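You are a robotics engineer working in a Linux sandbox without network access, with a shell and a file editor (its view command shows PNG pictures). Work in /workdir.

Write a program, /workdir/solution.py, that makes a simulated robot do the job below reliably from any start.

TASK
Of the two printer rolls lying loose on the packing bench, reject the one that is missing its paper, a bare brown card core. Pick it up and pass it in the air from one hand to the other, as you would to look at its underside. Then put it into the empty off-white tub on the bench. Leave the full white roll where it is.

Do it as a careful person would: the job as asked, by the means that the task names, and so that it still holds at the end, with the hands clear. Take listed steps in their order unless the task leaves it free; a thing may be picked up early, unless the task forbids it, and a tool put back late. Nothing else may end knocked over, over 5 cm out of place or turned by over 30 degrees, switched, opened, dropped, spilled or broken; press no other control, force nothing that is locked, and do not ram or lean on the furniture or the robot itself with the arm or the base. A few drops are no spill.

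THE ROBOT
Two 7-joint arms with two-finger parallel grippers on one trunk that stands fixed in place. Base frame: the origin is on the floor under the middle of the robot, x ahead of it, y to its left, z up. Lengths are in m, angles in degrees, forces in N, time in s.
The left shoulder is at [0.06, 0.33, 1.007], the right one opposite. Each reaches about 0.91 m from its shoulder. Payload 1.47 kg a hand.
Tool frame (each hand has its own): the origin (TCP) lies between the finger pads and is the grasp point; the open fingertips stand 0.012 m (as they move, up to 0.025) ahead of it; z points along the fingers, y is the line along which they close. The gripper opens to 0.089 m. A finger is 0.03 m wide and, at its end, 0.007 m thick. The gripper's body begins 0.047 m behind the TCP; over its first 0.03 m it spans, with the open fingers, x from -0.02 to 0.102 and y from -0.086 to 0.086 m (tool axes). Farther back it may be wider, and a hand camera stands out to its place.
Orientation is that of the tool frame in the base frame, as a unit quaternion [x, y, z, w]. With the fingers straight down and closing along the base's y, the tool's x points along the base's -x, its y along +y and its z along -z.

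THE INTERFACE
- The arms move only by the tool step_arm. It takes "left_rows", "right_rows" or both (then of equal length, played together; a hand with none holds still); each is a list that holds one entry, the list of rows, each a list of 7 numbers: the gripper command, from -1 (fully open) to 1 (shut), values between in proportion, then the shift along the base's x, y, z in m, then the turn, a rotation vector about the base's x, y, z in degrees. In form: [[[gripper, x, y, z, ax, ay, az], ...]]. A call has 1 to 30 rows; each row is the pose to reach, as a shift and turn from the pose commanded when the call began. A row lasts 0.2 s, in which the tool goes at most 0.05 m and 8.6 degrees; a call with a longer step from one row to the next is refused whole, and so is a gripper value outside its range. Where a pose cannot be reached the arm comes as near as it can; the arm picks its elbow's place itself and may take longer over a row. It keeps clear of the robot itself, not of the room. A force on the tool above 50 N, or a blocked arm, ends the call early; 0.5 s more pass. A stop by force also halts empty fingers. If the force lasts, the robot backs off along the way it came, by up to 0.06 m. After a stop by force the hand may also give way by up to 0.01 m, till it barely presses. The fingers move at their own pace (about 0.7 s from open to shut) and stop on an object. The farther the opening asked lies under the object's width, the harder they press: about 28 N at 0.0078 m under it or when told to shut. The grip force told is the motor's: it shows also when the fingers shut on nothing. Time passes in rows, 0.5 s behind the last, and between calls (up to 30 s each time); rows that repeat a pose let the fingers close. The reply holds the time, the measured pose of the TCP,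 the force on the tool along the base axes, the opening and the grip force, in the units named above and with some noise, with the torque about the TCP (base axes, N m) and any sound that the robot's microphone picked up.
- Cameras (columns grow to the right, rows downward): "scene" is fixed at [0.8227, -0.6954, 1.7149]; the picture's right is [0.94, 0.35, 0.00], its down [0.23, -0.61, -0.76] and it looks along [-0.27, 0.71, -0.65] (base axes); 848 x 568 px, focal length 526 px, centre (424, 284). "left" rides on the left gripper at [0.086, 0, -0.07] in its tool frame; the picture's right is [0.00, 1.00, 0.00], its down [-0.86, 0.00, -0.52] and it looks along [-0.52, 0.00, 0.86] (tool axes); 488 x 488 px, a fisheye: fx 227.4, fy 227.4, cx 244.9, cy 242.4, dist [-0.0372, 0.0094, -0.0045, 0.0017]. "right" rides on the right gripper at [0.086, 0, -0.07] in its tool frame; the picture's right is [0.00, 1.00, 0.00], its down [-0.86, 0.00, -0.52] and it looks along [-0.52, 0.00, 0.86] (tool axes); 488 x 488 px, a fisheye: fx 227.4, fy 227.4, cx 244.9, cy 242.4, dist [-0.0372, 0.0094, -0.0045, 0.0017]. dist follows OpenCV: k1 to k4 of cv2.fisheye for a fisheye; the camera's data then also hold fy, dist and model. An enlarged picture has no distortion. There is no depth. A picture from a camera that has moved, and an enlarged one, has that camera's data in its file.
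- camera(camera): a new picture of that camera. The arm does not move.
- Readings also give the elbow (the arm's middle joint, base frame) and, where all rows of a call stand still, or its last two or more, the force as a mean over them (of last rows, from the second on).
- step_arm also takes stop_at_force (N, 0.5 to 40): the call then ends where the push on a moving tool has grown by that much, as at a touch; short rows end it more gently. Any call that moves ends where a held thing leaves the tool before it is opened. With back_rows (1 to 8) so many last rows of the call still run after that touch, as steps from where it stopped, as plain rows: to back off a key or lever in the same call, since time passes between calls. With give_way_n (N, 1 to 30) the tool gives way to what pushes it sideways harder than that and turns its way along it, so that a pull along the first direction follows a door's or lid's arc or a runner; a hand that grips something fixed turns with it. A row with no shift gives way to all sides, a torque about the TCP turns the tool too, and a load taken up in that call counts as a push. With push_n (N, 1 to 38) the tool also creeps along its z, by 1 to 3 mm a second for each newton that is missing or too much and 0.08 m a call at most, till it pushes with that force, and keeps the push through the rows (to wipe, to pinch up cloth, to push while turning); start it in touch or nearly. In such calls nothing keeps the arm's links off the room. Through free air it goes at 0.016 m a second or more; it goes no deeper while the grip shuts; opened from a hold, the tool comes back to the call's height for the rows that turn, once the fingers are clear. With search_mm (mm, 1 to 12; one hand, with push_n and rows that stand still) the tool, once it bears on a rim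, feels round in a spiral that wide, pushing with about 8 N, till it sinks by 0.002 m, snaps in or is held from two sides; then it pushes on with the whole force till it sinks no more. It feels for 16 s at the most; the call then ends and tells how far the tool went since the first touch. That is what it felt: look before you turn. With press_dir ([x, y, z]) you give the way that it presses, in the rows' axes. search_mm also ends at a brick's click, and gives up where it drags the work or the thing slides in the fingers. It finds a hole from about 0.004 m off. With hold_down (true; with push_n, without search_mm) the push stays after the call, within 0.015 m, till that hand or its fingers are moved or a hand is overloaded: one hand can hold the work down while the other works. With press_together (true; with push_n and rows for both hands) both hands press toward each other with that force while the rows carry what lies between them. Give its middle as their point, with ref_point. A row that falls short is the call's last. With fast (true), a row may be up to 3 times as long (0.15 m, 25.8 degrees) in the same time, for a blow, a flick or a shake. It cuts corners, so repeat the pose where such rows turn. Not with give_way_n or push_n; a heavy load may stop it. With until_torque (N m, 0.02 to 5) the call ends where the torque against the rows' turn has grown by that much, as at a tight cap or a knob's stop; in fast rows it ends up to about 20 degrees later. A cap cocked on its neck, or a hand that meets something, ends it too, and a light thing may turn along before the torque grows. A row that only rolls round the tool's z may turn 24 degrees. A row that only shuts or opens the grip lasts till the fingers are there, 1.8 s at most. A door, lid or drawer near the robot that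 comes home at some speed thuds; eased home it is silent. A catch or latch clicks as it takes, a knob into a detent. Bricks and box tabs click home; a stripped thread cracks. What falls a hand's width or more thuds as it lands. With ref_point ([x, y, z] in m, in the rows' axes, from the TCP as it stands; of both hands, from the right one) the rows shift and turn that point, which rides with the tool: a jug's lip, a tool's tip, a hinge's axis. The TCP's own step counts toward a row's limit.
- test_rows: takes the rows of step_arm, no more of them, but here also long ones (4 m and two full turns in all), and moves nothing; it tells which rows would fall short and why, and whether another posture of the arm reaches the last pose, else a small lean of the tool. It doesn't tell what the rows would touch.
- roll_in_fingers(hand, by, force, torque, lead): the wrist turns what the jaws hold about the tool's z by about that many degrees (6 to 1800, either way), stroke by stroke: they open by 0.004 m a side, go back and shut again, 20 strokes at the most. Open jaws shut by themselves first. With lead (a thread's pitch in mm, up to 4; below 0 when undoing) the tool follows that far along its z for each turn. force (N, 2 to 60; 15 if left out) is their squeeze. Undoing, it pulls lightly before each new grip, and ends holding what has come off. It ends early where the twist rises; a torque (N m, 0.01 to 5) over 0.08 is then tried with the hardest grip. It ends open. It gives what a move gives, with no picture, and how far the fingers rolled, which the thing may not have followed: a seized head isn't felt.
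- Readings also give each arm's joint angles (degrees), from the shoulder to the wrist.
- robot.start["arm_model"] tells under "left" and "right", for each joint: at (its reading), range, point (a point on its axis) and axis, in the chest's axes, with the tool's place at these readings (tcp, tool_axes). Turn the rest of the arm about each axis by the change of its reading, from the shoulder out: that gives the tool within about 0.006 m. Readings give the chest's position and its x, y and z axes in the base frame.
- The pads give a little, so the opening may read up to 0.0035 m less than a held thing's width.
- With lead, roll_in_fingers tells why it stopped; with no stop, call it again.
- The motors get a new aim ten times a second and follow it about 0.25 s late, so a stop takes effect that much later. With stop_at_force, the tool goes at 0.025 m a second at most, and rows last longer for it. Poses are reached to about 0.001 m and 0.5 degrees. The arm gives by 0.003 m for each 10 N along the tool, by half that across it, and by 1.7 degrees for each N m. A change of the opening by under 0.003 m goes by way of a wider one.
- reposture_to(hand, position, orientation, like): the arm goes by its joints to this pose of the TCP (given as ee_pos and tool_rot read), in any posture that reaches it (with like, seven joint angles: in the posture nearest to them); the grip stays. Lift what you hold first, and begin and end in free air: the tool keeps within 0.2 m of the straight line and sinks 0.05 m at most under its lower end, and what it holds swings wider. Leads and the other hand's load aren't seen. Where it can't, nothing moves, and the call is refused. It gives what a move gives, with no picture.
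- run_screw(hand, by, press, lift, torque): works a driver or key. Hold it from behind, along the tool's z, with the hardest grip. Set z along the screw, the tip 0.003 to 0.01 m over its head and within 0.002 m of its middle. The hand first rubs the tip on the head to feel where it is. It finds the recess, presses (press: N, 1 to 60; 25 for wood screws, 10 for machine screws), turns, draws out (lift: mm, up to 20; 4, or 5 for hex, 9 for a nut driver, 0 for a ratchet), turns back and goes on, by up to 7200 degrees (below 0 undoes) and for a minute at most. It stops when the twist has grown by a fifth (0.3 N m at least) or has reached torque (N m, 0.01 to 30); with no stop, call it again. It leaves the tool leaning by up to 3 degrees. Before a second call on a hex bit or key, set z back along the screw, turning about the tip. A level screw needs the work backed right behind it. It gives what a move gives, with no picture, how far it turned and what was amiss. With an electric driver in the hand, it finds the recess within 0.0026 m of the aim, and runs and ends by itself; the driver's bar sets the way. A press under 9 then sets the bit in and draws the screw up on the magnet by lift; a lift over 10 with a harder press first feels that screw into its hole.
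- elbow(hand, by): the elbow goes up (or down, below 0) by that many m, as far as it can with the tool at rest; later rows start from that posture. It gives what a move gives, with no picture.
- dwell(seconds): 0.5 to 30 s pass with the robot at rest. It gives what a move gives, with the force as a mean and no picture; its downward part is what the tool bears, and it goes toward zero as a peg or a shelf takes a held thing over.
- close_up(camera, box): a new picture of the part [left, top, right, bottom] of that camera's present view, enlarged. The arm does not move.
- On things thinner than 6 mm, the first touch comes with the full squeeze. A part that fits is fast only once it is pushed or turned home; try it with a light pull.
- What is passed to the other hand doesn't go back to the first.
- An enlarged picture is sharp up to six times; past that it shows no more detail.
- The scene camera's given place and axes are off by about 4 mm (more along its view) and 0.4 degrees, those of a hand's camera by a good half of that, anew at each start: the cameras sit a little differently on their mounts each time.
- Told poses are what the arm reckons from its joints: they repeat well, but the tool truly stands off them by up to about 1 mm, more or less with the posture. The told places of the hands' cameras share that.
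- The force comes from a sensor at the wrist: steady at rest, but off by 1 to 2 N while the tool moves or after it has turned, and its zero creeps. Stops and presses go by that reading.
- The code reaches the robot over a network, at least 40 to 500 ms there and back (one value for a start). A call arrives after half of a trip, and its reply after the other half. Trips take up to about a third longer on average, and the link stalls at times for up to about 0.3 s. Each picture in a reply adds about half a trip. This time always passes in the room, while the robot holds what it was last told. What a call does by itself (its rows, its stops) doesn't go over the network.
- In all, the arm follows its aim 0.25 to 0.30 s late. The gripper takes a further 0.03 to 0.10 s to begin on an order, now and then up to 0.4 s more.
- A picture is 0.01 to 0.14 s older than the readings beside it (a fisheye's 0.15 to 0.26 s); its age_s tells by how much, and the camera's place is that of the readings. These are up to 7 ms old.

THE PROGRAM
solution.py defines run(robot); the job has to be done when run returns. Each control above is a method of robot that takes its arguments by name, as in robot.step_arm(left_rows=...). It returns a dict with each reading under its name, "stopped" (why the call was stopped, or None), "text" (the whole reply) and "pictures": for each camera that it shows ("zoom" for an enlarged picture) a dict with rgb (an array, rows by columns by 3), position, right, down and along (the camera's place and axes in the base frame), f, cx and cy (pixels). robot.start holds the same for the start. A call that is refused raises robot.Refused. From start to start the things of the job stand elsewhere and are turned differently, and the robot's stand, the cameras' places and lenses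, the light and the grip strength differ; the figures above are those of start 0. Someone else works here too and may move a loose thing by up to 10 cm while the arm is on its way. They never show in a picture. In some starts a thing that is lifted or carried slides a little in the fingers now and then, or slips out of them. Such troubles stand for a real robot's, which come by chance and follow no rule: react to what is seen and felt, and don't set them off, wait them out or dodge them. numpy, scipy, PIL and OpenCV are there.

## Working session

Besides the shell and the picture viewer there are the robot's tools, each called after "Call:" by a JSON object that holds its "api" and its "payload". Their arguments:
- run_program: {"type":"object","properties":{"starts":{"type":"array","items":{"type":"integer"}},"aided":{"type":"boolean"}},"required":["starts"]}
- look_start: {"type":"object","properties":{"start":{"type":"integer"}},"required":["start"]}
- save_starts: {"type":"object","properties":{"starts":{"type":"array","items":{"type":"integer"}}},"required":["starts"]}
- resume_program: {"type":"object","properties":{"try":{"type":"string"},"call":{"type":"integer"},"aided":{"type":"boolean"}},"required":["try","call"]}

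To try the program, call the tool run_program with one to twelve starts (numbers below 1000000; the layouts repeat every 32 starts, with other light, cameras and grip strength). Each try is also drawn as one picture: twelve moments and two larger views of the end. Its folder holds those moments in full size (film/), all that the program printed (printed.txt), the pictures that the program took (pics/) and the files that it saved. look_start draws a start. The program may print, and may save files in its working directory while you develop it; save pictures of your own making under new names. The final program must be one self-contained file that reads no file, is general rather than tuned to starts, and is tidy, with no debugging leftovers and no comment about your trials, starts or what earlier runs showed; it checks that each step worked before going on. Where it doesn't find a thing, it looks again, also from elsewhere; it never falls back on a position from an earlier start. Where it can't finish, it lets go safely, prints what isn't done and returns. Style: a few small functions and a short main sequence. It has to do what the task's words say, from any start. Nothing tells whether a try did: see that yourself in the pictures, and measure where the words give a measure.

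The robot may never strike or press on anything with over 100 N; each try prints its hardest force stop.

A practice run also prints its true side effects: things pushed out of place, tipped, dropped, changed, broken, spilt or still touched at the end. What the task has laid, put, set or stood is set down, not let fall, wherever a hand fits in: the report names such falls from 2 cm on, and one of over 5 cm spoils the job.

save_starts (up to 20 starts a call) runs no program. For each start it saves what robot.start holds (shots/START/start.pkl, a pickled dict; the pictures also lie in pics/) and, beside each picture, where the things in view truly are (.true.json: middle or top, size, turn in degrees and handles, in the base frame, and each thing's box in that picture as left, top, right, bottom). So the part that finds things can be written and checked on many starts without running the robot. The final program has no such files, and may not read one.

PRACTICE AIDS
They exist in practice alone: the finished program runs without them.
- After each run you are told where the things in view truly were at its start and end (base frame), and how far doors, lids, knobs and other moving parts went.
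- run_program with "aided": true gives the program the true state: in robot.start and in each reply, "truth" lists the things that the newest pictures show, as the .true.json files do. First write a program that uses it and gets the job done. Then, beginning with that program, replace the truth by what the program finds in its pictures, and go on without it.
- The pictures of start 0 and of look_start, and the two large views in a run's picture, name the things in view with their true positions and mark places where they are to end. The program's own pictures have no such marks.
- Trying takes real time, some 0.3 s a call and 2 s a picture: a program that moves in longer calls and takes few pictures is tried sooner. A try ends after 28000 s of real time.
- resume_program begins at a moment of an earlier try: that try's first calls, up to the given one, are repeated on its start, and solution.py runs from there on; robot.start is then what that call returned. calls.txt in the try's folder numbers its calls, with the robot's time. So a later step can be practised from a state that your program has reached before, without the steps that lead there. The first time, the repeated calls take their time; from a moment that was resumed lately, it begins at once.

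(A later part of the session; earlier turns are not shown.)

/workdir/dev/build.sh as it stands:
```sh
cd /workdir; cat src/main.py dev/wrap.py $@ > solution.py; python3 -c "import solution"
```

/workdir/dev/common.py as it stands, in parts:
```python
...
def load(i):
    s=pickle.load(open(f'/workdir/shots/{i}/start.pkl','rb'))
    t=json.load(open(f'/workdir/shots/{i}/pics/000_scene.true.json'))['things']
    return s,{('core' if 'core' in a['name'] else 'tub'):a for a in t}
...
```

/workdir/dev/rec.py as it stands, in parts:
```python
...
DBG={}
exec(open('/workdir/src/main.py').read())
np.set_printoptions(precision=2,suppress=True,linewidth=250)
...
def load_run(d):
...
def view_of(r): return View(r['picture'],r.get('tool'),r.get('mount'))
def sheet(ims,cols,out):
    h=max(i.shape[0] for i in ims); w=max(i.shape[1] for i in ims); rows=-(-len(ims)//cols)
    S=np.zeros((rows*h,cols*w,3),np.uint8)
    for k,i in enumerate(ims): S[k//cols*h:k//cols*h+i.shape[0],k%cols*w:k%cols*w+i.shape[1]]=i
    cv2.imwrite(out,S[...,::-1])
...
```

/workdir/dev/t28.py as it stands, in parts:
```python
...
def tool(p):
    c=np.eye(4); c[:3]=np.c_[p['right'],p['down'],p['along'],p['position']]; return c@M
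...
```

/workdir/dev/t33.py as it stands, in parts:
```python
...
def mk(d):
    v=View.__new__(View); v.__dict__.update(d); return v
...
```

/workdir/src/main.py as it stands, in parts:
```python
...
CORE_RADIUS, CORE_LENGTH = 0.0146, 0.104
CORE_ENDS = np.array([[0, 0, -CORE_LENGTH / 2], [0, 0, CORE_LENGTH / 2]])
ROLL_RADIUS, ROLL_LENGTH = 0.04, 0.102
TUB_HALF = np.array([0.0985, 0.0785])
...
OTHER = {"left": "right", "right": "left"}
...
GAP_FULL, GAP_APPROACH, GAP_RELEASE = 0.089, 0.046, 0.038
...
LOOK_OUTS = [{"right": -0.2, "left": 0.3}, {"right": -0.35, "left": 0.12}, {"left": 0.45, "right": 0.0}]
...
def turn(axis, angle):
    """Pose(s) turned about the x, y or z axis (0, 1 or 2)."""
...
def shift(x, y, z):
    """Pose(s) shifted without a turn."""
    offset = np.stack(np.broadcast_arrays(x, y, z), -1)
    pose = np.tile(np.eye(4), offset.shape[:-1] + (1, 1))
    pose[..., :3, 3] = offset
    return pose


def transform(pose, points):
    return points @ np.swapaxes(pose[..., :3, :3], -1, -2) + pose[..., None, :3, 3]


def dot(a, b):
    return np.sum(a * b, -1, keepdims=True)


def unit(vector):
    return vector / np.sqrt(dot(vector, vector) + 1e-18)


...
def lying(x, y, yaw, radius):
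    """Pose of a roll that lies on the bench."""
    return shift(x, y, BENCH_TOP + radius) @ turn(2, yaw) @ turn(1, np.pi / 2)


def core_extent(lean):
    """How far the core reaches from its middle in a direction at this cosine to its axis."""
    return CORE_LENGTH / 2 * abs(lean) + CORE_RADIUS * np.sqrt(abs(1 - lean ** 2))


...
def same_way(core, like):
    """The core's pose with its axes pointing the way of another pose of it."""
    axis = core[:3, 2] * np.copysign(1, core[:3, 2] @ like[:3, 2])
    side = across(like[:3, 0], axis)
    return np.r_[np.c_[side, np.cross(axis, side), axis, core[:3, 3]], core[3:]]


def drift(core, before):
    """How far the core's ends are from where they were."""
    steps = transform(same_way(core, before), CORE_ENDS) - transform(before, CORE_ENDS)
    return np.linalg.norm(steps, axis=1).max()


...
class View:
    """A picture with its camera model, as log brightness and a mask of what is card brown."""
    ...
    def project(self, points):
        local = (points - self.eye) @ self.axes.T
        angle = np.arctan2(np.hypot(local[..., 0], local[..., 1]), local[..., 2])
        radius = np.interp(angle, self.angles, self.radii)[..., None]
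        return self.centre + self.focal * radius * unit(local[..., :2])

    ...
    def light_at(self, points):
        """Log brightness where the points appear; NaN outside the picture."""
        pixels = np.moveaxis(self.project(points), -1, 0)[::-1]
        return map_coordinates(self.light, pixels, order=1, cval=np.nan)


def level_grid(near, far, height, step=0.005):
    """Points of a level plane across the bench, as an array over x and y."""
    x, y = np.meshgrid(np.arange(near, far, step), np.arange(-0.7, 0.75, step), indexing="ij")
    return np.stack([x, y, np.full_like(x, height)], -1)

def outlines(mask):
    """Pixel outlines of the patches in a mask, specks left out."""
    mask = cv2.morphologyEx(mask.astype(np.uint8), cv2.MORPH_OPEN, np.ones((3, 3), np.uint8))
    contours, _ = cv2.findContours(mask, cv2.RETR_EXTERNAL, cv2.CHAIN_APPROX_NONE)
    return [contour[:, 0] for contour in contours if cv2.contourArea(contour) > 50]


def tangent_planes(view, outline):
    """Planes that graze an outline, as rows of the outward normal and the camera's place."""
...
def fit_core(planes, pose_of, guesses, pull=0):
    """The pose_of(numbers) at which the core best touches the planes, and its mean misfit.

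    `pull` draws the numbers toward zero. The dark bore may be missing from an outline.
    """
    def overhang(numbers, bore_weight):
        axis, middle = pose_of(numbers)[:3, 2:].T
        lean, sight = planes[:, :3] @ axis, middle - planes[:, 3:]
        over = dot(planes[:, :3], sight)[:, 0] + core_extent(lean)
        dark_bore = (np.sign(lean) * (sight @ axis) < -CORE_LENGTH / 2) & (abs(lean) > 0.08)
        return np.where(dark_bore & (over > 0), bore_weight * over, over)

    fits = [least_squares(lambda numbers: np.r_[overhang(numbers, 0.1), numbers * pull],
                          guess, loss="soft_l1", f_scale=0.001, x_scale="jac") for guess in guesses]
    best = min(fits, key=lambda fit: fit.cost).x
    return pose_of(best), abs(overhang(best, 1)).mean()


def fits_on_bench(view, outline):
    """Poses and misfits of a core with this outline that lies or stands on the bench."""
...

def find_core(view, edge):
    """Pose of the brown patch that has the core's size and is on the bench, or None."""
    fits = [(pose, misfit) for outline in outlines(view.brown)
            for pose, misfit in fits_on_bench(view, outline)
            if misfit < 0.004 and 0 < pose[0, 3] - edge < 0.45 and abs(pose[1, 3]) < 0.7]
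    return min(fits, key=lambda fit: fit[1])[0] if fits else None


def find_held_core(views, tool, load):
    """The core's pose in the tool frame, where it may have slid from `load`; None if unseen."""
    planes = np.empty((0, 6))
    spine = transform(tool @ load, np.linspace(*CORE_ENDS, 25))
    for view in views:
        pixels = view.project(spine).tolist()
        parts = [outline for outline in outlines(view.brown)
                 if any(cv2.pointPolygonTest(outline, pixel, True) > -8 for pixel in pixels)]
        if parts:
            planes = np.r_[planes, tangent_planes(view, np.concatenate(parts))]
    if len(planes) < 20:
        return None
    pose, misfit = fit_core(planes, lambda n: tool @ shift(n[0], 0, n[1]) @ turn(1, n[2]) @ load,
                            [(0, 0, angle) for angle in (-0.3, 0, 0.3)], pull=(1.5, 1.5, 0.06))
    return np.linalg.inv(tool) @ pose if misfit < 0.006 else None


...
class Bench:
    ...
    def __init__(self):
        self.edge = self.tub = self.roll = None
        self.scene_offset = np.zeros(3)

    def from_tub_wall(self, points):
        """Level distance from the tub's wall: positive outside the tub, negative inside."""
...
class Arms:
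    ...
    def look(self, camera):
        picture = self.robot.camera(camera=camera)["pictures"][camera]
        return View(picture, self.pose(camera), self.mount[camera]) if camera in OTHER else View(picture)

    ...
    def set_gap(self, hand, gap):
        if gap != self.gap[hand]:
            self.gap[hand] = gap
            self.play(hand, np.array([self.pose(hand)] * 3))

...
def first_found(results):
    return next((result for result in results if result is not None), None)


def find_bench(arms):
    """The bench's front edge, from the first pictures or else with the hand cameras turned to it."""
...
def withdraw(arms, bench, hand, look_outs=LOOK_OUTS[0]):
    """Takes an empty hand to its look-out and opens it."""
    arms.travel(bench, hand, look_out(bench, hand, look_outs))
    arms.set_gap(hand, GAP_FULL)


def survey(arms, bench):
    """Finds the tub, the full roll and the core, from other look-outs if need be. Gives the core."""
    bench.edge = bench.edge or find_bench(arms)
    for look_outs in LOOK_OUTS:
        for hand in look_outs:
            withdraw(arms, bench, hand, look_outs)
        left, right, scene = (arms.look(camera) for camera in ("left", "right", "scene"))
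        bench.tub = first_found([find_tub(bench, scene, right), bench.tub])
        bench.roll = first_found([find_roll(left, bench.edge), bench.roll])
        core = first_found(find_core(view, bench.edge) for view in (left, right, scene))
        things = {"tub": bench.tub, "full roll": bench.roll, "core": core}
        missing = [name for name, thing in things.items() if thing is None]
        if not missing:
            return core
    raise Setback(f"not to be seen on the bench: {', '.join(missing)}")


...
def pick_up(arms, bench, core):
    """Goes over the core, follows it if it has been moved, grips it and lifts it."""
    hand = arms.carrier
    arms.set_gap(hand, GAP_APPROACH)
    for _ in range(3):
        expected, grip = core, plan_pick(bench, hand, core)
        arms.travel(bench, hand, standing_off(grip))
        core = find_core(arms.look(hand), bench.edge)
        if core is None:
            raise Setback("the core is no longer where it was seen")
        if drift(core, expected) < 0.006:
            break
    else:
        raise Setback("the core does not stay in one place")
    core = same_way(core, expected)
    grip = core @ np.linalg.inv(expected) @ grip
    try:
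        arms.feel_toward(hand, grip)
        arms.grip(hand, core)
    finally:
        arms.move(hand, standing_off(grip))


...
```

```bash
cd /workdir && cat > dev/t37.py <<'E'
__name__='x'
exec(open('/workdir/dev/t33.py').read())
S=[s for s in S if not (s['run'].endswith('022_start29') and s['kind']=='right1')]
def planes_of(s,L):
    P=np.empty((0,6)); c=s['tool']@L; spine=transform(c,np.linspace(*CORE_ENDS,25))
    for d in s['views']:
        v=mk(d[0]); px=v.project(spine).tolist()
        parts=[o for o in v.O if any(cv2.pointPolygonTest(cv2.convexHull(o),x,True)>-8 for x in px)]
        if parts: P=np.r_[P,tangent_planes(v,np.concatenate(parts))]
    return P
def fit(planes,tool,load,pull,bw,loss,fs,mode,endon):
    pose_of=lambda n: tool@shift(n[0],0,n[1])@turn(1,n[2])@load
    def over(n,w):
        c=pose_of(n); axis=c[:3,2]; lean=planes[:,:3]@axis; sight=c[:3,3]-planes[:,3:]
        o=dot(planes[:,:3],sight)[:,0]+core_extent(lean)
        db=(np.sign(lean)*(sight@axis)<-CORE_LENGTH/2-mode)&(abs(lean)>0.08)&(abs(unit(sight)@axis)<endon)
        return np.where(db&(o>0),w*o,o)
    b=min((least_squares(lambda n:np.r_[over(n,bw),n*pull],(0,0,a),loss=loss,f_scale=fs,x_scale='jac',ftol=1e-5,xtol=1e-5) for a in (-.3,0,.3)),key=lambda r:r.cost).x
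    return np.linalg.inv(tool)@pose_of(b),abs(over(b,1)).mean()
for v in eval(sys.argv[1]):
    o='%-36s'%str(v)
    for kind in ('left1','left2','right1','x18'):
        o+=' |'+kind
        for amp in (0,1):
            rng=np.random.default_rng(1); E=[]; bad=0
            for s in S:
                if s['kind']!=kind: continue
                d,a=amp*rng.uniform(-.015,.015),amp*rng.uniform(-.3,.3)
                L=shift(0,0,.012)@turn(1,a)@shift(0,0,-.012)@s['true']@shift(0,0,d)
                P=planes_of(s,L)
                r,m=fit(P,s['tool'],L,np.array((1.5,1.5,.06)),*v) if len(P)>=20 else (L,0)
                if m>0.006: r=L; bad+=1
                E.append(1000*drift(r,s['true']))
            o+=' %-10s b%d'%(np.rint(np.percentile(E,[50,90,100])).astype(int),bad)
    print(o,flush=True)
E
export OMP_NUM_THREADS=1
python3 dev/t37.py "[(.1,'soft_l1',.001,0,2),(.1,'soft_l1',.001,0.02,2),(.1,'soft_l1',.001,0.02,.985),(.1,'soft_l1',.001,0,.985)]" > /tmp/a.txt 2>&1 & python3 dev/t37.py "[(.3,'soft_l1',.001,0,2),(.3,'soft_l1',.001,0.02,2),(.5,'soft_l1',.001,0.02,2),(.3,'cauchy',.002,0.02,2)]" > /tmp/b.txt 2>&1; wait; cat /tmp/a.txt /tmp/b.txt
```

```text
(0.1, 'soft_l1', 0.001, 0, 2)        |left1 [ 3  6 14] b0 [ 6 16 26] b2 |left2 [ 2  7 10] b0 [ 2  8 11] b0 |right1 [ 2  9 14] b2 [ 7 15 24] b1 |x18 [6 7 7]    b0 [ 8 11 13] b0
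(0.1, 'soft_l1', 0.001, 0.02, 2)     |left1 [ 3  6 14] b0 [ 6 15 26] b0 |left2 [ 2  7 10] b0 [ 2  8 11] b0 |right1 [ 2  9 14] b2 [ 7 15 24] b1 |x18 [1 2 2]    b0 [ 5 13 16] b0
(0.1, 'soft_l1', 0.001, 0.02, 0.985) |left1 [ 3  6 14] b0 [ 6 15 26] b0 |left2 [ 2  7 10] b0 [ 2  8 11] b0 |right1 [ 2  9 14] b2 [ 7 14 47] b1 |x18 [1 1 2]    b0 [ 5 13 16] b0
(0.1, 'soft_l1', 0.001, 0, 0.985)    |left1 [ 3  6 14] b0 [ 6 16 26] b2 |left2 [ 2  7 10] b0 [ 2  8 11] b0 |right1 [ 2  9 14] b2 [ 7 14 47] b1 |x18 [7 8 8]    b0 [ 8 11 13] b0
(0.3, 'soft_l1', 0.001, 0, 2)        |left1 [ 3  6 14] b0 [ 6 15 26] b0 |left2 [ 2  7 10] b0 [ 2  8 11] b0 |right1 [ 2  9 21] b0 [ 7 16 25] b0 |x18 [2 2 2]    b0 [ 4  9 10] b0
(0.3, 'soft_l1', 0.001, 0.02, 2)     |left1 [ 3  6 14] b0 [ 6 15 26] b0 |left2 [ 2  7 10] b0 [ 2  8 11] b0 |right1 [ 2  9 21] b0 [ 7 16 25] b0 |x18 [1 2 2]    b0 [2 6 7]    b0
(0.5, 'soft_l1', 0.001, 0.02, 2)     |left1 [ 3  6 15] b0 [ 5 15 26] b0 |left2 [ 2  7 10] b0 [ 2  8 11] b0 |right1 [ 2 11 25] b0 [ 6 17 26] b0 |x18 [1 2 2]    b0 [2 6 7]    b0
(0.3, 'cauchy', 0.002, 0.02, 2)      |left1 [ 3  6 23] b0 [ 6 18 81] b0 |left2 [ 2  8 11] b0 [ 3  8 11] b0 |right1 [ 2 11 25] b0 [ 6 19 30] b0 |x18 [1 1 1]    b0 [1 5 7]    b0
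```

```bash
cd /workdir && cp src/main.py dev/main_24ok.py && python3 - <<'E'
s=open('src/main.py').read()
a='''                 if any(cv2.pointPolygonTest(outline, pixel, True) > -8 for pixel in pixels)]'''
b='''                 if any(cv2.pointPolygonTest(cv2.convexHull(outline), at, True) > -8 for at in pixels)]'''
assert a in s; s=s.replace(a,b)
a='''        dark_bore = (np.sign(lean) * (sight @ axis) < -CORE_LENGTH / 2) & (abs(lean) > 0.08)'''
b='''        dark_bore = (np.sign(lean) * (sight @ axis) < -0.7 * CORE_LENGTH) & (abs(lean) > 0.08)'''
assert a in s; s=s.replace(a,b)
a='overhang(numbers, 0.1)'; assert a in s; s=s.replace(a,'overhang(numbers, 0.2)')
open('src/main.py','w').write(s)
E
cat > dev/t38.py <<'E'
exec(open('/workdir/dev/rec.py').read())
import importlib.util
def mod(p):
    sp=importlib.util.spec_from_file_location('m',p); m=importlib.util.module_from_spec(sp); sp.loader.exec_module(m); return m
Ms=[mod('/workdir/dev/main_24ok.py'),mod('/workdir/src/main.py')]
E={}
for d in sorted(glob.glob('runs/01[23567]_*')+glob.glob('runs/02[12]_*')):
    R=load_run(d)
    for r in R:
        t=r['T'].get('spent card core')
        if not t or abs(t['centre'][2]-0.895)>0.002: continue
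        v=view_of(r); kind=r['camera']+('_near' if np.linalg.norm(v.eye-t['centre'])<0.25 else '')
        row=[]
        for m in Ms:
            c=m.find_core(v,t['centre'][0]-0.12)
            row.append(np.nan if c is None else 1000*drift(c,lying(*t['centre'][:2],np.radians(t['yaw']),CORE_RADIUS)))
        E.setdefault(kind,[]).append(row)
for k,e in E.items():
    e=np.array(e); print(k,len(e),'none',np.isnan(e).sum(0),np.nanpercentile(e,[50,90,99,100],axis=0).T)
E
export OMP_NUM_THREADS=1
python3 dev/t37.py "[(.2,'soft_l1',.001,0.0208,2)]" & python3 dev/t38.py; wait
```

```text
(0.2, 'soft_l1', 0.001, 0.0208, 2)   |left1 [ 3  6 14] b0 [ 6 15 26] b0 |left2 [ 2  7 10] b0 [ 2  8 11] b0 |right1 [ 2  9 14] b0 [ 7 15 24] b0 |x18 [1 2 2]    b0 [2 6 7]    b0
left 85 none [1 1] [[ 2.56  4.61  6.4  10.74]
 [ 2.47  4.46  5.27  5.53]]
right 87 none [13 13] [[ 4.31  8.43  9.87 10.27]
 [ 4.36  8.2   9.62 10.13]]
scene 84 none [2 2] [[ 6.42 11.74 16.7  21.48]
 [ 6.43 11.82 16.7  21.5 ]]
left_near 80 none [3 3] [[1.2  2.14 4.59 5.82]
 [1.2  2.12 4.66 5.55]]
right_near 1 none [0 0] [[1.93 1.93 1.93 1.93]
 [1.89 1.89 1.89 1.89]]
```

```bash
cd /workdir && cp src/main.py solution.py && python3 -c "import solution" && awk 'length>110' solution.py; diff dev/main_24ok.py solution.py; md5sum solution.py
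```

```text
251c251
<         dark_bore = (np.sign(lean) * (sight @ axis) < -CORE_LENGTH / 2) & (abs(lean) > 0.08)
---
>         dark_bore = (np.sign(lean) * (sight @ axis) < -0.7 * CORE_LENGTH) & (abs(lean) > 0.08)
254c254
<     fits = [least_squares(lambda numbers: np.r_[overhang(numbers, 0.1), numbers * pull],
---
>     fits = [least_squares(lambda numbers: np.r_[overhang(numbers, 0.2), numbers * pull],
286c286
<                  if any(cv2.pointPolygonTest(outline, pixel, True) > -8 for pixel in pixels)]
---
>                  if any(cv2.pointPolygonTest(cv2.convexHull(outline), at, True) > -8 for at in pixels)]
8a044147bc210de233d50f08786df82f  solution.py
```

Call:
{"api": "run_program", "payload": {"starts": [512024,512025,512026,512027,512028,512029,512030,512031,512032,512033,512034,512035]}}

```text
start 512024: the program ran to its end; ended at 120 s after 44 calls; force stops 0; side effects: none; picture: runs/026_start512024/film.png
truly, at the start (base frame, m): spent card core middle [0.725, 0.214, 0.895], turned -90.0 degrees; white tub middle [0.775, 0.011, 0.98], turned 45.0 degrees
truly, at the end (base frame, m): spent card core middle [0.809, 0.035, 0.936], turned 126.0 degrees; white tub middle [0.775, 0.011, 0.98], turned 45.0 degrees; paper roll middle [0.72, 0.414, 0.92], turned -90.0 degrees
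truly, parts that move: print button slides from 0 (shut) to 5 (open) mm: -0 at the start, -0 to -0 on the way, -0 at the end; printer lid turns from 0 (shut) to 100 (open) degrees: -0 at the start, -0 to -0 on the way, -0 at the end
Done: the core was passed from hand to hand and is in the tub.

start 512025: the program ran to its end; ended at 138 s after 42 calls; force stops 0; side effects: none; picture: runs/026_start512025/film.png
truly, at the start (base frame, m): spent card core middle [0.776, 0.128, 0.895], turned 120.0 degrees; white tub middle [0.812, -0.308, 0.98], turned -99.0 degrees
truly, at the end (base frame, m): spent card core middle [0.841, -0.307, 0.936], turned -34.0 degrees; white tub middle [0.812, -0.308, 0.98], turned -99.0 degrees; paper roll middle [0.755, 0.25, 0.92], turned -90.0 degrees
truly, parts that move: print button slides from 0 (shut) to 5 (open) mm: -0 at the start, -0 to -0 on the way, -0 at the end; kitchen scale tare button slides from 0 (shut) to 2 (open) mm: -0 at the start, -0 to -0 on the way, -0 at the end; printer lid turns from 0 (shut) to 100 (open) degrees: -0 at the start, -0 to -0 on the way, -0 at the end; main switch turns from 0 (shut) to 90 (open) degrees: 90 at the start, 90 to 90 on the way, 90 at the end; start button slides from 0 (shut) to 5 (open) mm: -0 at the start, -0 to -0 on the way, -0 at the end; stop button slides from 0 (shut) to 5 (open) mm: -0 at the start, -0 to -0 on the way, -0 at the end; reset button slides from 0 (shut) to 5 (open) mm: -0 at the start, -0 to -0 on the way, -0 at the end; emergency stop button slides from 0 (shut) to 13 (open) mm: 0 at the start, 0 to 0 on the way, 0 at the end
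Done: the core was passed from hand to hand and is in the tub.

start 512026: the program ran to its end; ended at 128 s after 45 calls; force stops 0; side effects: none; picture: runs/026_start512026/film.png
truly, at the start (base frame, m): spent card core middle [0.662, 0.273, 0.895], turned -175.0 degrees; white tub middle [0.745, 0.026, 0.98], turned -97.0 degrees
truly, at the end (base frame, m): spent card core middle [0.766, 0.017, 0.936], turned 42.0 degrees; white tub middle [0.745, 0.026, 0.98], turned -97.0 degrees; paper roll middle [0.67, 0.523, 0.92], turned -90.0 degrees
truly, parts that move: print button slides from 0 (shut) to 5 (open) mm: -0 at the start, -0 to -0 on the way, -0 at the end; printer lid turns from 0 (shut) to 100 (open) degrees: -0 at the start, -0 to -0 on the way, -0 at the end; start button slides from 0 (shut) to 5 (open) mm: -0 at the start, -0 to -0 on the way, -0 at the end; main switch turns from 0 (shut) to 90 (open) degrees: 90 at the start, 90 to 90 on the way, 90 at the end
Done: the core was passed from hand to hand and is in the tub.

start 512027: the program ran to its end; ended at 172 s after 60 calls; force stops 0; side effects: none; picture: runs/026_start512027/film.png
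truly, at the start (base frame, m): spent card core middle [0.723, 0.099, 0.895], turned -37.0 degrees; white tub middle [0.681, -0.41, 0.98], turned -57.0 degrees
truly, at the end (base frame, m): spent card core middle [0.723, 0.099, 0.895], turned -37.0 degrees; white tub middle [0.681, -0.41, 0.98], turned -57.0 degrees; paper roll middle [0.734, 0.25, 0.92], turned -90.0 degrees
truly, parts that move: print button slides from 0 (shut) to 5 (open) mm: -0 at the start, -0 to -0 on the way, -0 at the end
Setback: the core is no longer where it was seen.
Setback: the core is no longer where it was seen.
Setback: the core is no longer where it was seen.
Setback: the core is no longer where it was seen.
Setback: the core is no longer where it was seen.
Setback: the core is no longer where it was seen.
Setback: the core is no longer where it was seen.
Not done: the core was neither passed to the other hand nor put into the tub.

start 512028: the program ran to its end; ended at 114 s after 40 calls; force stops 0; side effects: none; picture: runs/026_start512028/film.png
truly, at the start (base frame, m): spent card core middle [0.613, 0.202, 0.895], turned 64.0 degrees; white tub middle [0.696, -0.226, 0.98], turned -131.0 degrees
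truly, at the end (base frame, m): spent card core middle [0.715, -0.209, 0.936], turned 14.0 degrees; white tub middle [0.696, -0.226, 0.98], turned -131.0 degrees; paper roll middle [0.729, 0.4, 0.92], turned -90.0 degrees
truly, parts that move: print button slides from 0 (shut) to 5 (open) mm: -0 at the start, -0 to -0 on the way, -0 at the end; printer lid turns from 0 (shut) to 100 (open) degrees: -0 at the start, -0 to -0 on the way, -0 at the end; start button slides from 0 (shut) to 5 (open) mm: -0 at the start, -0 to -0 on the way, -0 at the end; stop button slides from 0 (shut) to 5 (open) mm: -0 at the start, -0 to -0 on the way, -0 at the end; main switch turns from 0 (shut) to 90 (open) degrees: 90 at the start, 90 to 90 on the way, 90 at the end; reset button slides from 0 (shut) to 5 (open) mm: -0 at the start, -0 to -0 on the way, -0 at the end; emergency stop button slides from 0 (shut) to 13 (open) mm: 0 at the start, 0 to 0 on the way, 0 at the end
Done: the core was passed from hand to hand and is in the tub.

start 512029: the program ran to its end; ended at 118 s after 40 calls; force stops 0; side effects: none; picture: runs/026_start512029/film.png
truly, at the start (base frame, m): spent card core middle [0.777, 0.28, 0.895], turned 13.0 degrees; white tub middle [0.808, -0.058, 0.98], turned 75.0 degrees
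truly, at the end (base frame, m): spent card core middle [0.78, -0.039, 0.936], turned -46.0 degrees; white tub middle [0.808, -0.058, 0.98], turned 75.0 degrees; paper roll middle [0.82, 0.483, 0.92], turned -90.0 degrees
truly, parts that move: print button slides from 0 (shut) to 5 (open) mm: -0 at the start, -0 to -0 on the way, -0 at the end; printer lid turns from 0 (shut) to 100 (open) degrees: -0 at the start, -0 to -0 on the way, -0 at the end
Done: the core was passed from hand to hand and is in the tub.

start 512030: the program ran to its end; ended at 120 s after 44 calls; force stops 0; side effects: none; picture: runs/026_start512030/film.png
truly, at the start (base frame, m): spent card core middle [0.611, 0.245, 0.895], turned -27.0 degrees; white tub middle [0.73, -0.147, 0.98], turned 131.0 degrees
truly, at the end (base frame, m): spent card core middle [0.756, -0.151, 0.936], turned -28.0 degrees; white tub middle [0.73, -0.147, 0.98], turned 131.0 degrees; paper roll middle [0.67, 0.477, 0.92], turned -90.0 degrees
truly, parts that move: print button slides from 0 (shut) to 5 (open) mm: -0 at the start, -0 to -0 on the way, -0 at the end; kitchen scale tare button slides from 0 (shut) to 2 (open) mm: -0 at the start, -0 to -0 on the way, -0 at the end; printer lid turns from 0 (shut) to 100 (open) degrees: -0 at the start, -0 to -0 on the way, -0 at the end; start button slides from 0 (shut) to 5 (open) mm: -0 at the start, -0 to -0 on the way, -0 at the end; stop button slides from 0 (shut) to 5 (open) mm: -0 at the start, -0 to -0 on the way, -0 at the end; main switch turns from 0 (shut) to 90 (open) degrees: 90 at the start, 90 to 90 on the way, 90 at the end; reset button slides from 0 (shut) to 5 (open) mm: -0 at the start, -0 to -0 on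 the way, -0 at the end; emergency stop button slides from 0 (shut) to 13 (open) mm: 0 at the start, 0 to 0 on the way, 0 at the end
Done: the core was passed from hand to hand and is in the tub.

start 512031: the program ran to its end; ended at 124 s after 44 calls; force stops 0; side effects: none; picture: runs/026_start512031/film.png
truly, at the start (base frame, m): spent card core middle [0.628, 0.152, 0.895], turned -143.0 degrees; white tub middle [0.717, -0.012, 0.98], turned -15.0 degrees
truly, at the end (base frame, m): spent card core middle [0.738, -0.015, 0.936], turned -171.0 degrees; white tub middle [0.717, -0.012, 0.98], turned -15.0 degrees; paper roll middle [0.67, 0.411, 0.92], turned -90.0 degrees
truly, parts that move: print button slides from 0 (shut) to 5 (open) mm: -0 at the start, -0 to -0 on the way, -0 at the end; printer lid turns from 0 (shut) to 100 (open) degrees: -0 at the start, -0 to -0 on the way, -0 at the end
Done: the core was passed from hand to hand and is in the tub.

start 512032: the program ran to its end; ended at 120 s after 41 calls; force stops 0; side effects: none; picture: runs/026_start512032/film.png
truly, at the start (base frame, m): spent card core middle [0.829, 0.23, 0.895], turned 58.0 degrees; white tub middle [0.749, -0.226, 0.98], turned -152.0 degrees
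truly, at the end (base frame, m): spent card core middle [0.766, -0.217, 0.936], turned -109.0 degrees; white tub middle [0.749, -0.226, 0.98], turned -152.0 degrees; paper roll middle [0.821, 0.4, 0.92], turned -90.0 degrees
truly, parts that move: print button slides from 0 (shut) to 5 (open) mm: -0 at the start, -0 to -0 on the way, -0 at the end; printer lid turns from 0 (shut) to 100 (open) degrees: -0 at the start, -0 to -0 on the way, -0 at the end; start button slides from 0 (shut) to 5 (open) mm: -0 at the start, -0 to -0 on the way, -0 at the end; main switch turns from 0 (shut) to 90 (open) degrees: 90 at the start, 90 to 90 on the way, 90 at the end; stop button slides from 0 (shut) to 5 (open) mm: -0 at the start, -0 to -0 on the way, -0 at the end
Done: the core was passed from hand to hand and is in the tub.

start 512033: the program ran to its end; ended at 115 s after 40 calls; force stops 0; side effects: none; picture: runs/026_start512033/film.png
truly, at the start (base frame, m): spent card core middle [0.681, 0.368, 0.895], turned -4.0 degrees; white tub middle [0.707, -0.176, 0.98], turned 163.0 degrees
truly, at the end (base frame, m): spent card core middle [0.726, -0.178, 0.936], turned -56.0 degrees; white tub middle [0.707, -0.176, 0.98], turned 163.0 degrees; paper roll middle [0.58, 0.45, 0.92], turned -90.0 degrees
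truly, parts that move: print button slides from 0 (shut) to 5 (open) mm: -0 at the start, -0 to -0 on the way, -0 at the end; printer lid turns from 0 (shut) to 100 (open) degrees: -0 at the start, -0 to -0 on the way, -0 at the end; kitchen scale tare button slides from 0 (shut) to 2 (open) mm: -0 at the start, -0 to -0 on the way, -0 at the end; start button slides from 0 (shut) to 5 (open) mm: -0 at the start, -0 to -0 on the way, -0 at the end; stop button slides from 0 (shut) to 5 (open) mm: -0 at the start, -0 to -0 on the way, -0 at the end; main switch turns from 0 (shut) to 90 (open) degrees: 90 at the start, 90 to 90 on the way, 90 at the end; reset button slides from 0 (shut) to 5 (open) mm: -0 at the start, -0 to -0 on the way, -0 at the end; emergency stop button slides from 0 (shut) to 13 (open) mm: 0 at the start, 0 to 0 on the way, 0 at the end
Done: the core was passed from hand to hand and is in the tub.

start 512034: the program ran to its end; ended at 126 s after 49 calls; force stops 0; side effects: none; picture: runs/026_start512034/film.png
truly, at the start (base frame, m): spent card core middle [0.655, 0.206, 0.895], turned 63.0 degrees; white tub middle [0.832, -0.048, 0.98], turned 45.0 degrees
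truly, at the end (base frame, m): spent card core middle [0.791, -0.012, 0.936], turned 36.0 degrees; white tub middle [0.812, 0.03, 0.98], turned 45.0 degrees; paper roll middle [0.72, 0.358, 0.92], turned -90.0 degrees
truly, parts that move: print button slides from 0 (shut) to 5 (open) mm: -0 at the start, -0 to -0 on the way, -0 at the end; printer lid turns from 0 (shut) to 100 (open) degrees: -0 at the start, -0 to -0 on the way, -0 at the end
Done: the core was passed from hand to hand and is in the tub.

start 512035: the program ran to its end; ended at 117 s after 41 calls; force stops 0; side effects: none; picture: runs/026_start512035/film.png
truly, at the start (base frame, m): spent card core middle [0.579, 0.195, 0.895], turned -56.0 degrees; white tub middle [0.582, -0.175, 0.98], turned 78.0 degrees
truly, at the end (base frame, m): spent card core middle [0.601, -0.151, 0.936], turned 36.0 degrees; white tub middle [0.582, -0.175, 0.98], turned 78.0 degrees; paper roll middle [0.654, 0.35, 0.92], turned -90.0 degrees
truly, parts that move: print button slides from 0 (shut) to 5 (open) mm: -0 at the start, -0 to -0 on the way, -0 at the end; kitchen scale tare button slides from 0 (shut) to 2 (open) mm: -0 at the start, -0 to -0 on the way, -0 at the end; printer lid turns from 0 (shut) to 100 (open) degrees: -0 at the start, -0 to -0 on the way, -0 at the end; start button slides from 0 (shut) to 5 (open) mm: -0 at the start, -0 to -0 on the way, -0 at the end; stop button slides from 0 (shut) to 5 (open) mm: -0 at the start, -0 to -0 on the way, -0 at the end; main switch turns from 0 (shut) to 90 (open) degrees: 90 at the start, 90 to 90 on the way, 90 at the end
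Done: the core was passed from hand to hand and is in the tub.
```

```bash
cd /workdir && ls runs/026_start512027/pics/*.png | head -14; cat > dev/t39.py <<'E'
exec(open('/workdir/dev/rec.py').read())
import json
def pic(f):
    p=json.load(open(f[:-4]+'.json')); p={k:(np.array(v) if isinstance(v,list) else v) for k,v in p.items()}
    p['rgb']=cv2.imread(f)[...,::-1].copy(); return p
fs=[f for f in sorted(glob.glob('runs/026_start512027/pics/*left.png'))][1:7]
ims=[]
for f in fs:
    p=pic(f); v=View(p); im=p['rgb'].copy(); cv2.polylines(im,outlines(v.brown),True,(0,255,0),1); ims.append(cv2.resize(im,None,fx=1.25,fy=1.25))
    print(f,[(len(o),[(np.round(c[:3,3],3).tolist(),round(m,4)) for c,m in fits_on_bench(v,o)]) for o in outlines(v.brown) if len(o)>60])
sheet(ims,3,'dev/a.png')
E
python3 dev/t39.py
```

```text
runs/026_start512027/pics/000_left.png
runs/026_start512027/pics/000_right.png
runs/026_start512027/pics/000_scene.png
runs/026_start512027/pics/007_left.png
runs/026_start512027/pics/009_right.png
runs/026_start512027/pics/010_scene.png
runs/026_start512027/pics/015_left.png
runs/026_start512027/pics/019_left.png
runs/026_start512027/pics/020_right.png
runs/026_start512027/pics/021_scene.png
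runs/026_start512027/pics/026_left.png
runs/026_start512027/pics/030_left.png
runs/026_start512027/pics/031_right.png
runs/026_start512027/pics/032_scene.png
runs/026_start512027/pics/007_left.png [(78, [([0.699, 0.117, 0.932], np.float64(0.0012)), ([0.725, 0.098, 0.895], np.float64(0.0022))]), (68, [([0.863, 0.679, 0.932], np.float64(0.0154)), ([0.892, 0.709, 0.895], np.float64(0.0039))])]
runs/026_start512027/pics/015_left.png [(90, [([0.766, 0.076, 0.932], np.float64(0.0307)), ([0.733, 0.04, 0.895], np.float64(0.026))]), (187, [([0.7, 0.096, 0.932], np.float64(0.0207)), ([0.688, 0.091, 0.895], np.float64(0.0186))]), (133, [([0.392, 0.308, 0.932], np.float64(0.0281)), ([0.35, 0.352, 0.895], np.float64(0.0054))])]
runs/026_start512027/pics/019_left.png [(79, [([0.697, 0.12, 0.932], np.float64(0.0015)), ([0.722, 0.101, 0.895], np.float64(0.0024))]), (67, [([0.864, 0.683, 0.932], np.float64(0.0149)), ([0.894, 0.713, 0.895], np.float64(0.0041))])]
runs/026_start512027/pics/026_left.png [(98, [([0.764, 0.075, 0.932], np.float64(0.0296)), ([0.732, 0.044, 0.895], np.float64(0.025))]), (177, [([0.7, 0.1, 0.932], np.float64(0.0212)), ([0.692, 0.091, 0.895], np.float64(0.0198))]), (141, [([0.392, 0.308, 0.932], np.float64(0.0285)), ([0.35, 0.351, 0.895], np.float64(0.0067))])]
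runs/026_start512027/pics/030_left.png [(79, [([0.697, 0.12, 0.932], np.float64(0.0019)), ([0.722, 0.101, 0.895], np.float64(0.0028))]), (68, [([0.865, 0.683, 0.932], np.float64(0.015)), ([0.895, 0.713, 0.895], np.float64(0.004))])]
runs/026_start512027/pics/037_left.png [(98, [([0.764, 0.076, 0.932], np.float64(0.0298)), ([0.734, 0.043, 0.895], np.float64(0.0251))]), (178, [([0.7, 0.099, 0.932], np.float64(0.021)), ([0.692, 0.091, 0.895], np.float64(0.0196))]), (138, [([0.392, 0.308, 0.932], np.float64(0.0282)), ([0.35, 0.352, 0.895], np.float64(0.0064))])]
```

View /workdir/dev/a.png

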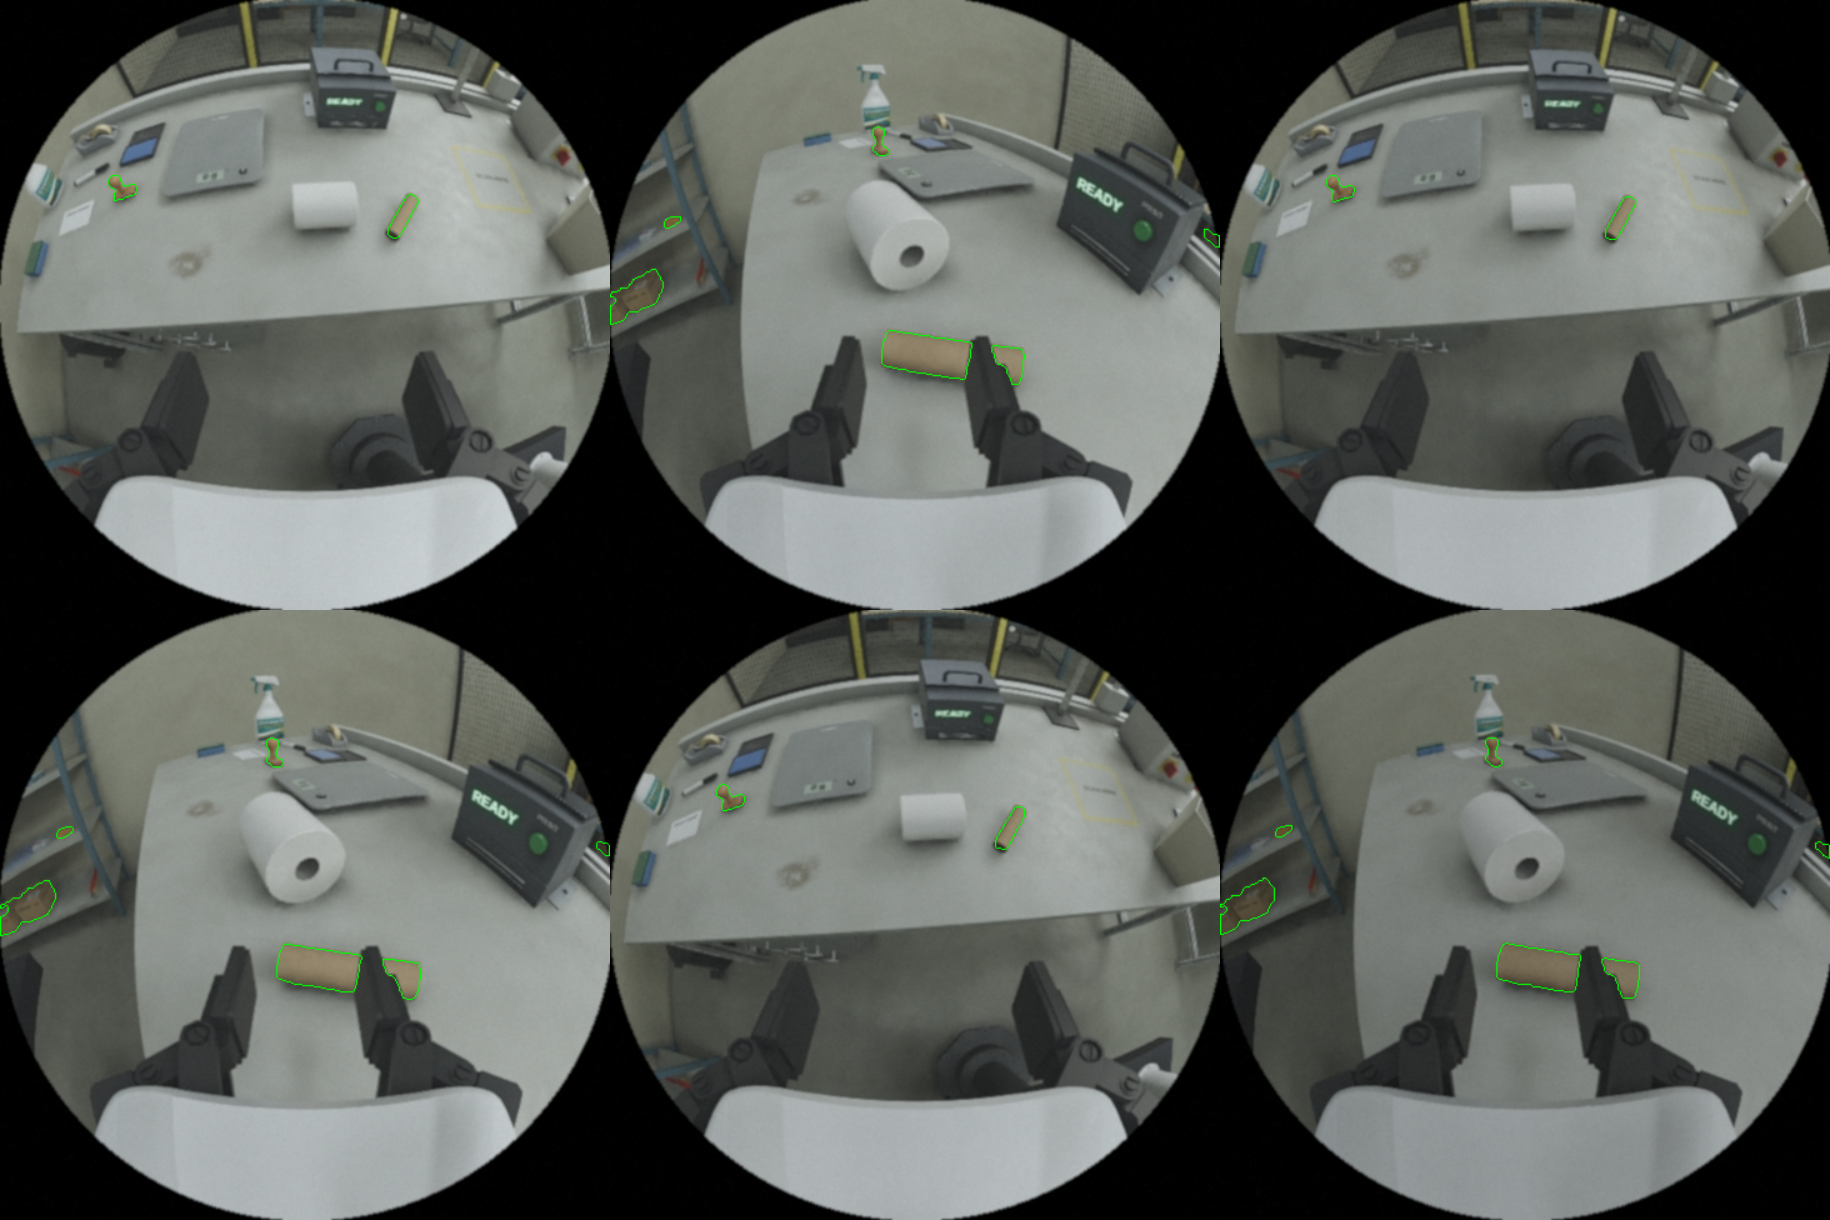

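```bash
cd /workdir && cp src/main.py dev/main_11of12.py && python3 - <<'E'
s=open('src/main.py').read()
def rep(a,b):
    global s
    assert s.count(a)==1,a; s=s.replace(a,b)
rep('''CORE_ENDS = np.array([[0, 0, -CORE_LENGTH / 2], [0, 0, CORE_LENGTH / 2]])
''','''CORE_AXIS = np.linspace((0, 0, -CORE_LENGTH / 2), (0, 0, CORE_LENGTH / 2), 25)
''')
rep('''    steps = transform(same_way(core, before), CORE_ENDS) - transform(before, CORE_ENDS)''',
    '''    steps = transform(same_way(core, before), CORE_AXIS) - transform(before, CORE_AXIS)''')
rep('''    spine = transform(tool @ load, np.linspace(*CORE_ENDS, 25))
    for view in views:
        pixels = view.project(spine).tolist()
''','''    for view in views:
        pixels = view.project(transform(tool @ load, CORE_AXIS)).tolist()
''')
rep('''def find_core(view, edge):
    """Pose of the brown patch that has the core's size and is on the bench, or None."""
    fits = [(pose, misfit) for outline in outlines(view.brown)
            for pose, misfit in fits_on_bench(view, outline)
            if misfit < 0.004 and 0 < pose[0, 3] - edge < 0.45 and abs(pose[1, 3]) < 0.7]
    return min(fits, key=lambda fit: fit[1])[0] if fits else None
''','''def find_core(views, edge):
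    """Pose of the brown thing on the bench that has the core's size, or None.

    In one view a lying core can look like a standing one, so the pose that most views bear out
    is taken. Earlier views count as more exact.
    """
    def support(pose):
        return sum(view.brown_near(transform(pose, CORE_AXIS)).mean() for view in views)

    fits = [(pose, misfit + 0.002 * rank - 0.006 * support(pose)) for rank, view in enumerate(views)
            for outline in outlines(view.brown) for pose, misfit in fits_on_bench(view, outline)
            if misfit < 0.004 and 0 < pose[0, 3] - edge < 0.45 and abs(pose[1, 3]) < 0.7]
    return min(fits, key=lambda fit: fit[1])[0] if fits else None
''')
rep('''        return map_coordinates(self.light, pixels, order=1, cval=np.nan)
''','''        return map_coordinates(self.light, pixels, order=1, cval=np.nan)

    def brown_near(self, points):
        """Whether each point appears on or right beside a brown patch."""
        patches = cv2.blur(self.brown.astype(float), (9, 9))
        return map_coordinates(patches, self.project(points).T[::-1], order=0) > 0.15
''')
rep('''        core = first_found(find_core(view, bench.edge) for view in (left, right, scene))
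''','''        core = find_core([left, right, scene], bench.edge)
''')
rep('''find_core(arms.look(hand), bench.edge)''','''find_core([arms.look(hand)], bench.edge)''')
rep('''    """Finds the tub, the full roll and the core, from other look-outs if need be. Gives the core."""
    bench.edge = bench.edge or find_bench(arms)
    for look_outs in LOOK_OUTS:
''','''    """Finds the tub, the full roll and the core, each time from the next look-outs. Gives the core."""
    bench.edge = bench.edge or find_bench(arms)
    for look_outs in itertools.islice(bench.look_outs, len(LOOK_OUTS)):
''')
rep('''        self.scene_offset = np.zeros(3)
''','''        self.scene_offset = np.zeros(3)
        self.look_outs = itertools.cycle(LOOK_OUTS)
''')
rep('''    hand = arms.carrier
    arms.set_gap(hand, GAP_APPROACH)
''','''    hand = arms.carrier
    withdraw(arms, bench, OTHER[hand])
    arms.set_gap(hand, GAP_APPROACH)
''')
open('src/main.py','w').write(s)
E
grep -n "CORE_ENDS\|first_found" src/main.py
cat > dev/t40.py <<'E'
exec(open('/workdir/dev/rec.py').read())
import json,importlib.util
def mod(p):
    sp=importlib.util.spec_from_file_location('m',p); m=importlib.util.module_from_spec(sp); sp.loader.exec_module(m); return m
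OLD=mod('/workdir/dev/main_11of12.py')
def pic(f):
    p=json.load(open(f[:-4]+'.json')); p={k:(np.array(v) if isinstance(v,list) else v) for k,v in p.items()}
    p['rgb']=cv2.imread(f)[...,::-1].copy(); return p
T={24:(.725,.214,-90),25:(.776,.128,120),26:(.662,.273,-175),27:(.723,.099,-37),28:(.613,.202,64),29:(.777,.28,13),30:(.611,.245,-27),31:(.628,.152,-143)}
for d in glob.glob('shots/*'):
    for t in json.load(open(d+'/pics/000_scene.true.json'))['things']:
        if 'core' in t['name']: T[int(d[6:])%32]=(*t['centre'][:2],t['yaw'])
E=[]
ds=[d for d in sorted(glob.glob('runs/0*')) if int(d[5:8])>=12][int(sys.argv[1])::2]
for d in ds:
    n=int(d.split('start')[1]); fs=sorted(glob.glob(d+'/pics/*.png'))[3:7]
    if [f[:-4].split('_')[-1] for f in fs]!=['left','right','scene','left']: continue
    x,y,a=T[n%32]; true=lying(x,y,np.radians(a),CORE_RADIUS); V=[View(pic(f)) for f in fs]; edge=x-0.12
    err=lambda c: np.nan if c is None else 1000*drift(c,true)
    F=[(err(p),m+0.002*k-0.006*sum(w.brown_near(transform(p,CORE_AXIS)).mean() for w in V[:3])) for k,v in enumerate(V[:3]) for o in outlines(v.brown) for p,m in fits_on_bench(v,o) if m<0.004]
    margin=1000*(min([c for e,c in F if e>30]+[0.01])-min([c for e,c in F if e<=30]+[1]))
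    N=[(err(p),m) for o in outlines(V[3].brown) for p,m in fits_on_bench(V[3],o) if 0<p[0,3]-edge<.45 and abs(p[1,3])<.7]
    E.append((err(first_found(OLD.find_core(v,edge) for v in V[:3])),err(find_core(V[:3],edge)),margin,1000*min([m for e,m in N if e<=30]+[.1]),1000*min([m for e,m in N if e>30]+[.1])))
    if not(max(E[-1][:2])<9 and margin>3.5 and E[-1][3]<3 and E[-1][4]>3.5): print(d,np.array(E[-1]))
print(len(E)); print(np.nanpercentile(E,[0,5,50,90,100],axis=0))
E
export OMP_NUM_THREADS=1; python3 dev/t40.py 0 > /tmp/a.txt 2>&1 & python3 dev/t40.py 1 > /tmp/b.txt 2>&1; wait; cat /tmp/a.txt /tmp/b.txt
```

```text
796:def first_found(results):
830:        bench.tub = first_found([find_tub(bench, scene, right), bench.tub])
831:        bench.roll = first_found([find_roll(left, bench.edge), bench.roll])
955:        bench.tub = first_found([tub, bench.tub])
runs/016_start6 [  1.92   1.92   7.52 100.    22.15]
runs/017_start12 [  2.5    2.5   25.81 100.    17.52]
runs/017_start18 [  3.77   3.77   8.56 100.    22.78]
71
[[  0.71   0.71   3.86   0.16   3.76]
 [  1.35   1.35   6.73   0.19   3.88]
 [  3.56   3.56  26.38   0.56   7.53]
 [  5.6    5.6   27.23   1.42  21.41]
 [  8.51   8.51  27.6  100.    31.85]]
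runs/016_start9 [  4.42   4.42   7.27 100.    16.09]
runs/026_start512027 [121.22   2.21   4.54 100.    16.25]
71
[[  0.12   0.12   4.54   0.17   3.83]
 [  1.41   1.41   6.61   0.22   6.19]
 [  3.55   3.52  26.59   0.57   7.58]
 [  5.83   5.82  27.25   1.49  14.66]
 [121.22   8.73  27.53 100.    17.03]]
```

```bash
cd /workdir && cat > dev/miss.py <<'E'

# ---- dev only: the first two close looks find nothing
_fc = find_core; _n = []
def find_core(views, edge):
    r = _fc(views, edge)
    if len(views) == 1: _n.append(1)
    return None if len(views) == 1 and len(_n) <= 2 else r
E
sh dev/build.sh dev/miss.py
```

```text
(no output)
```

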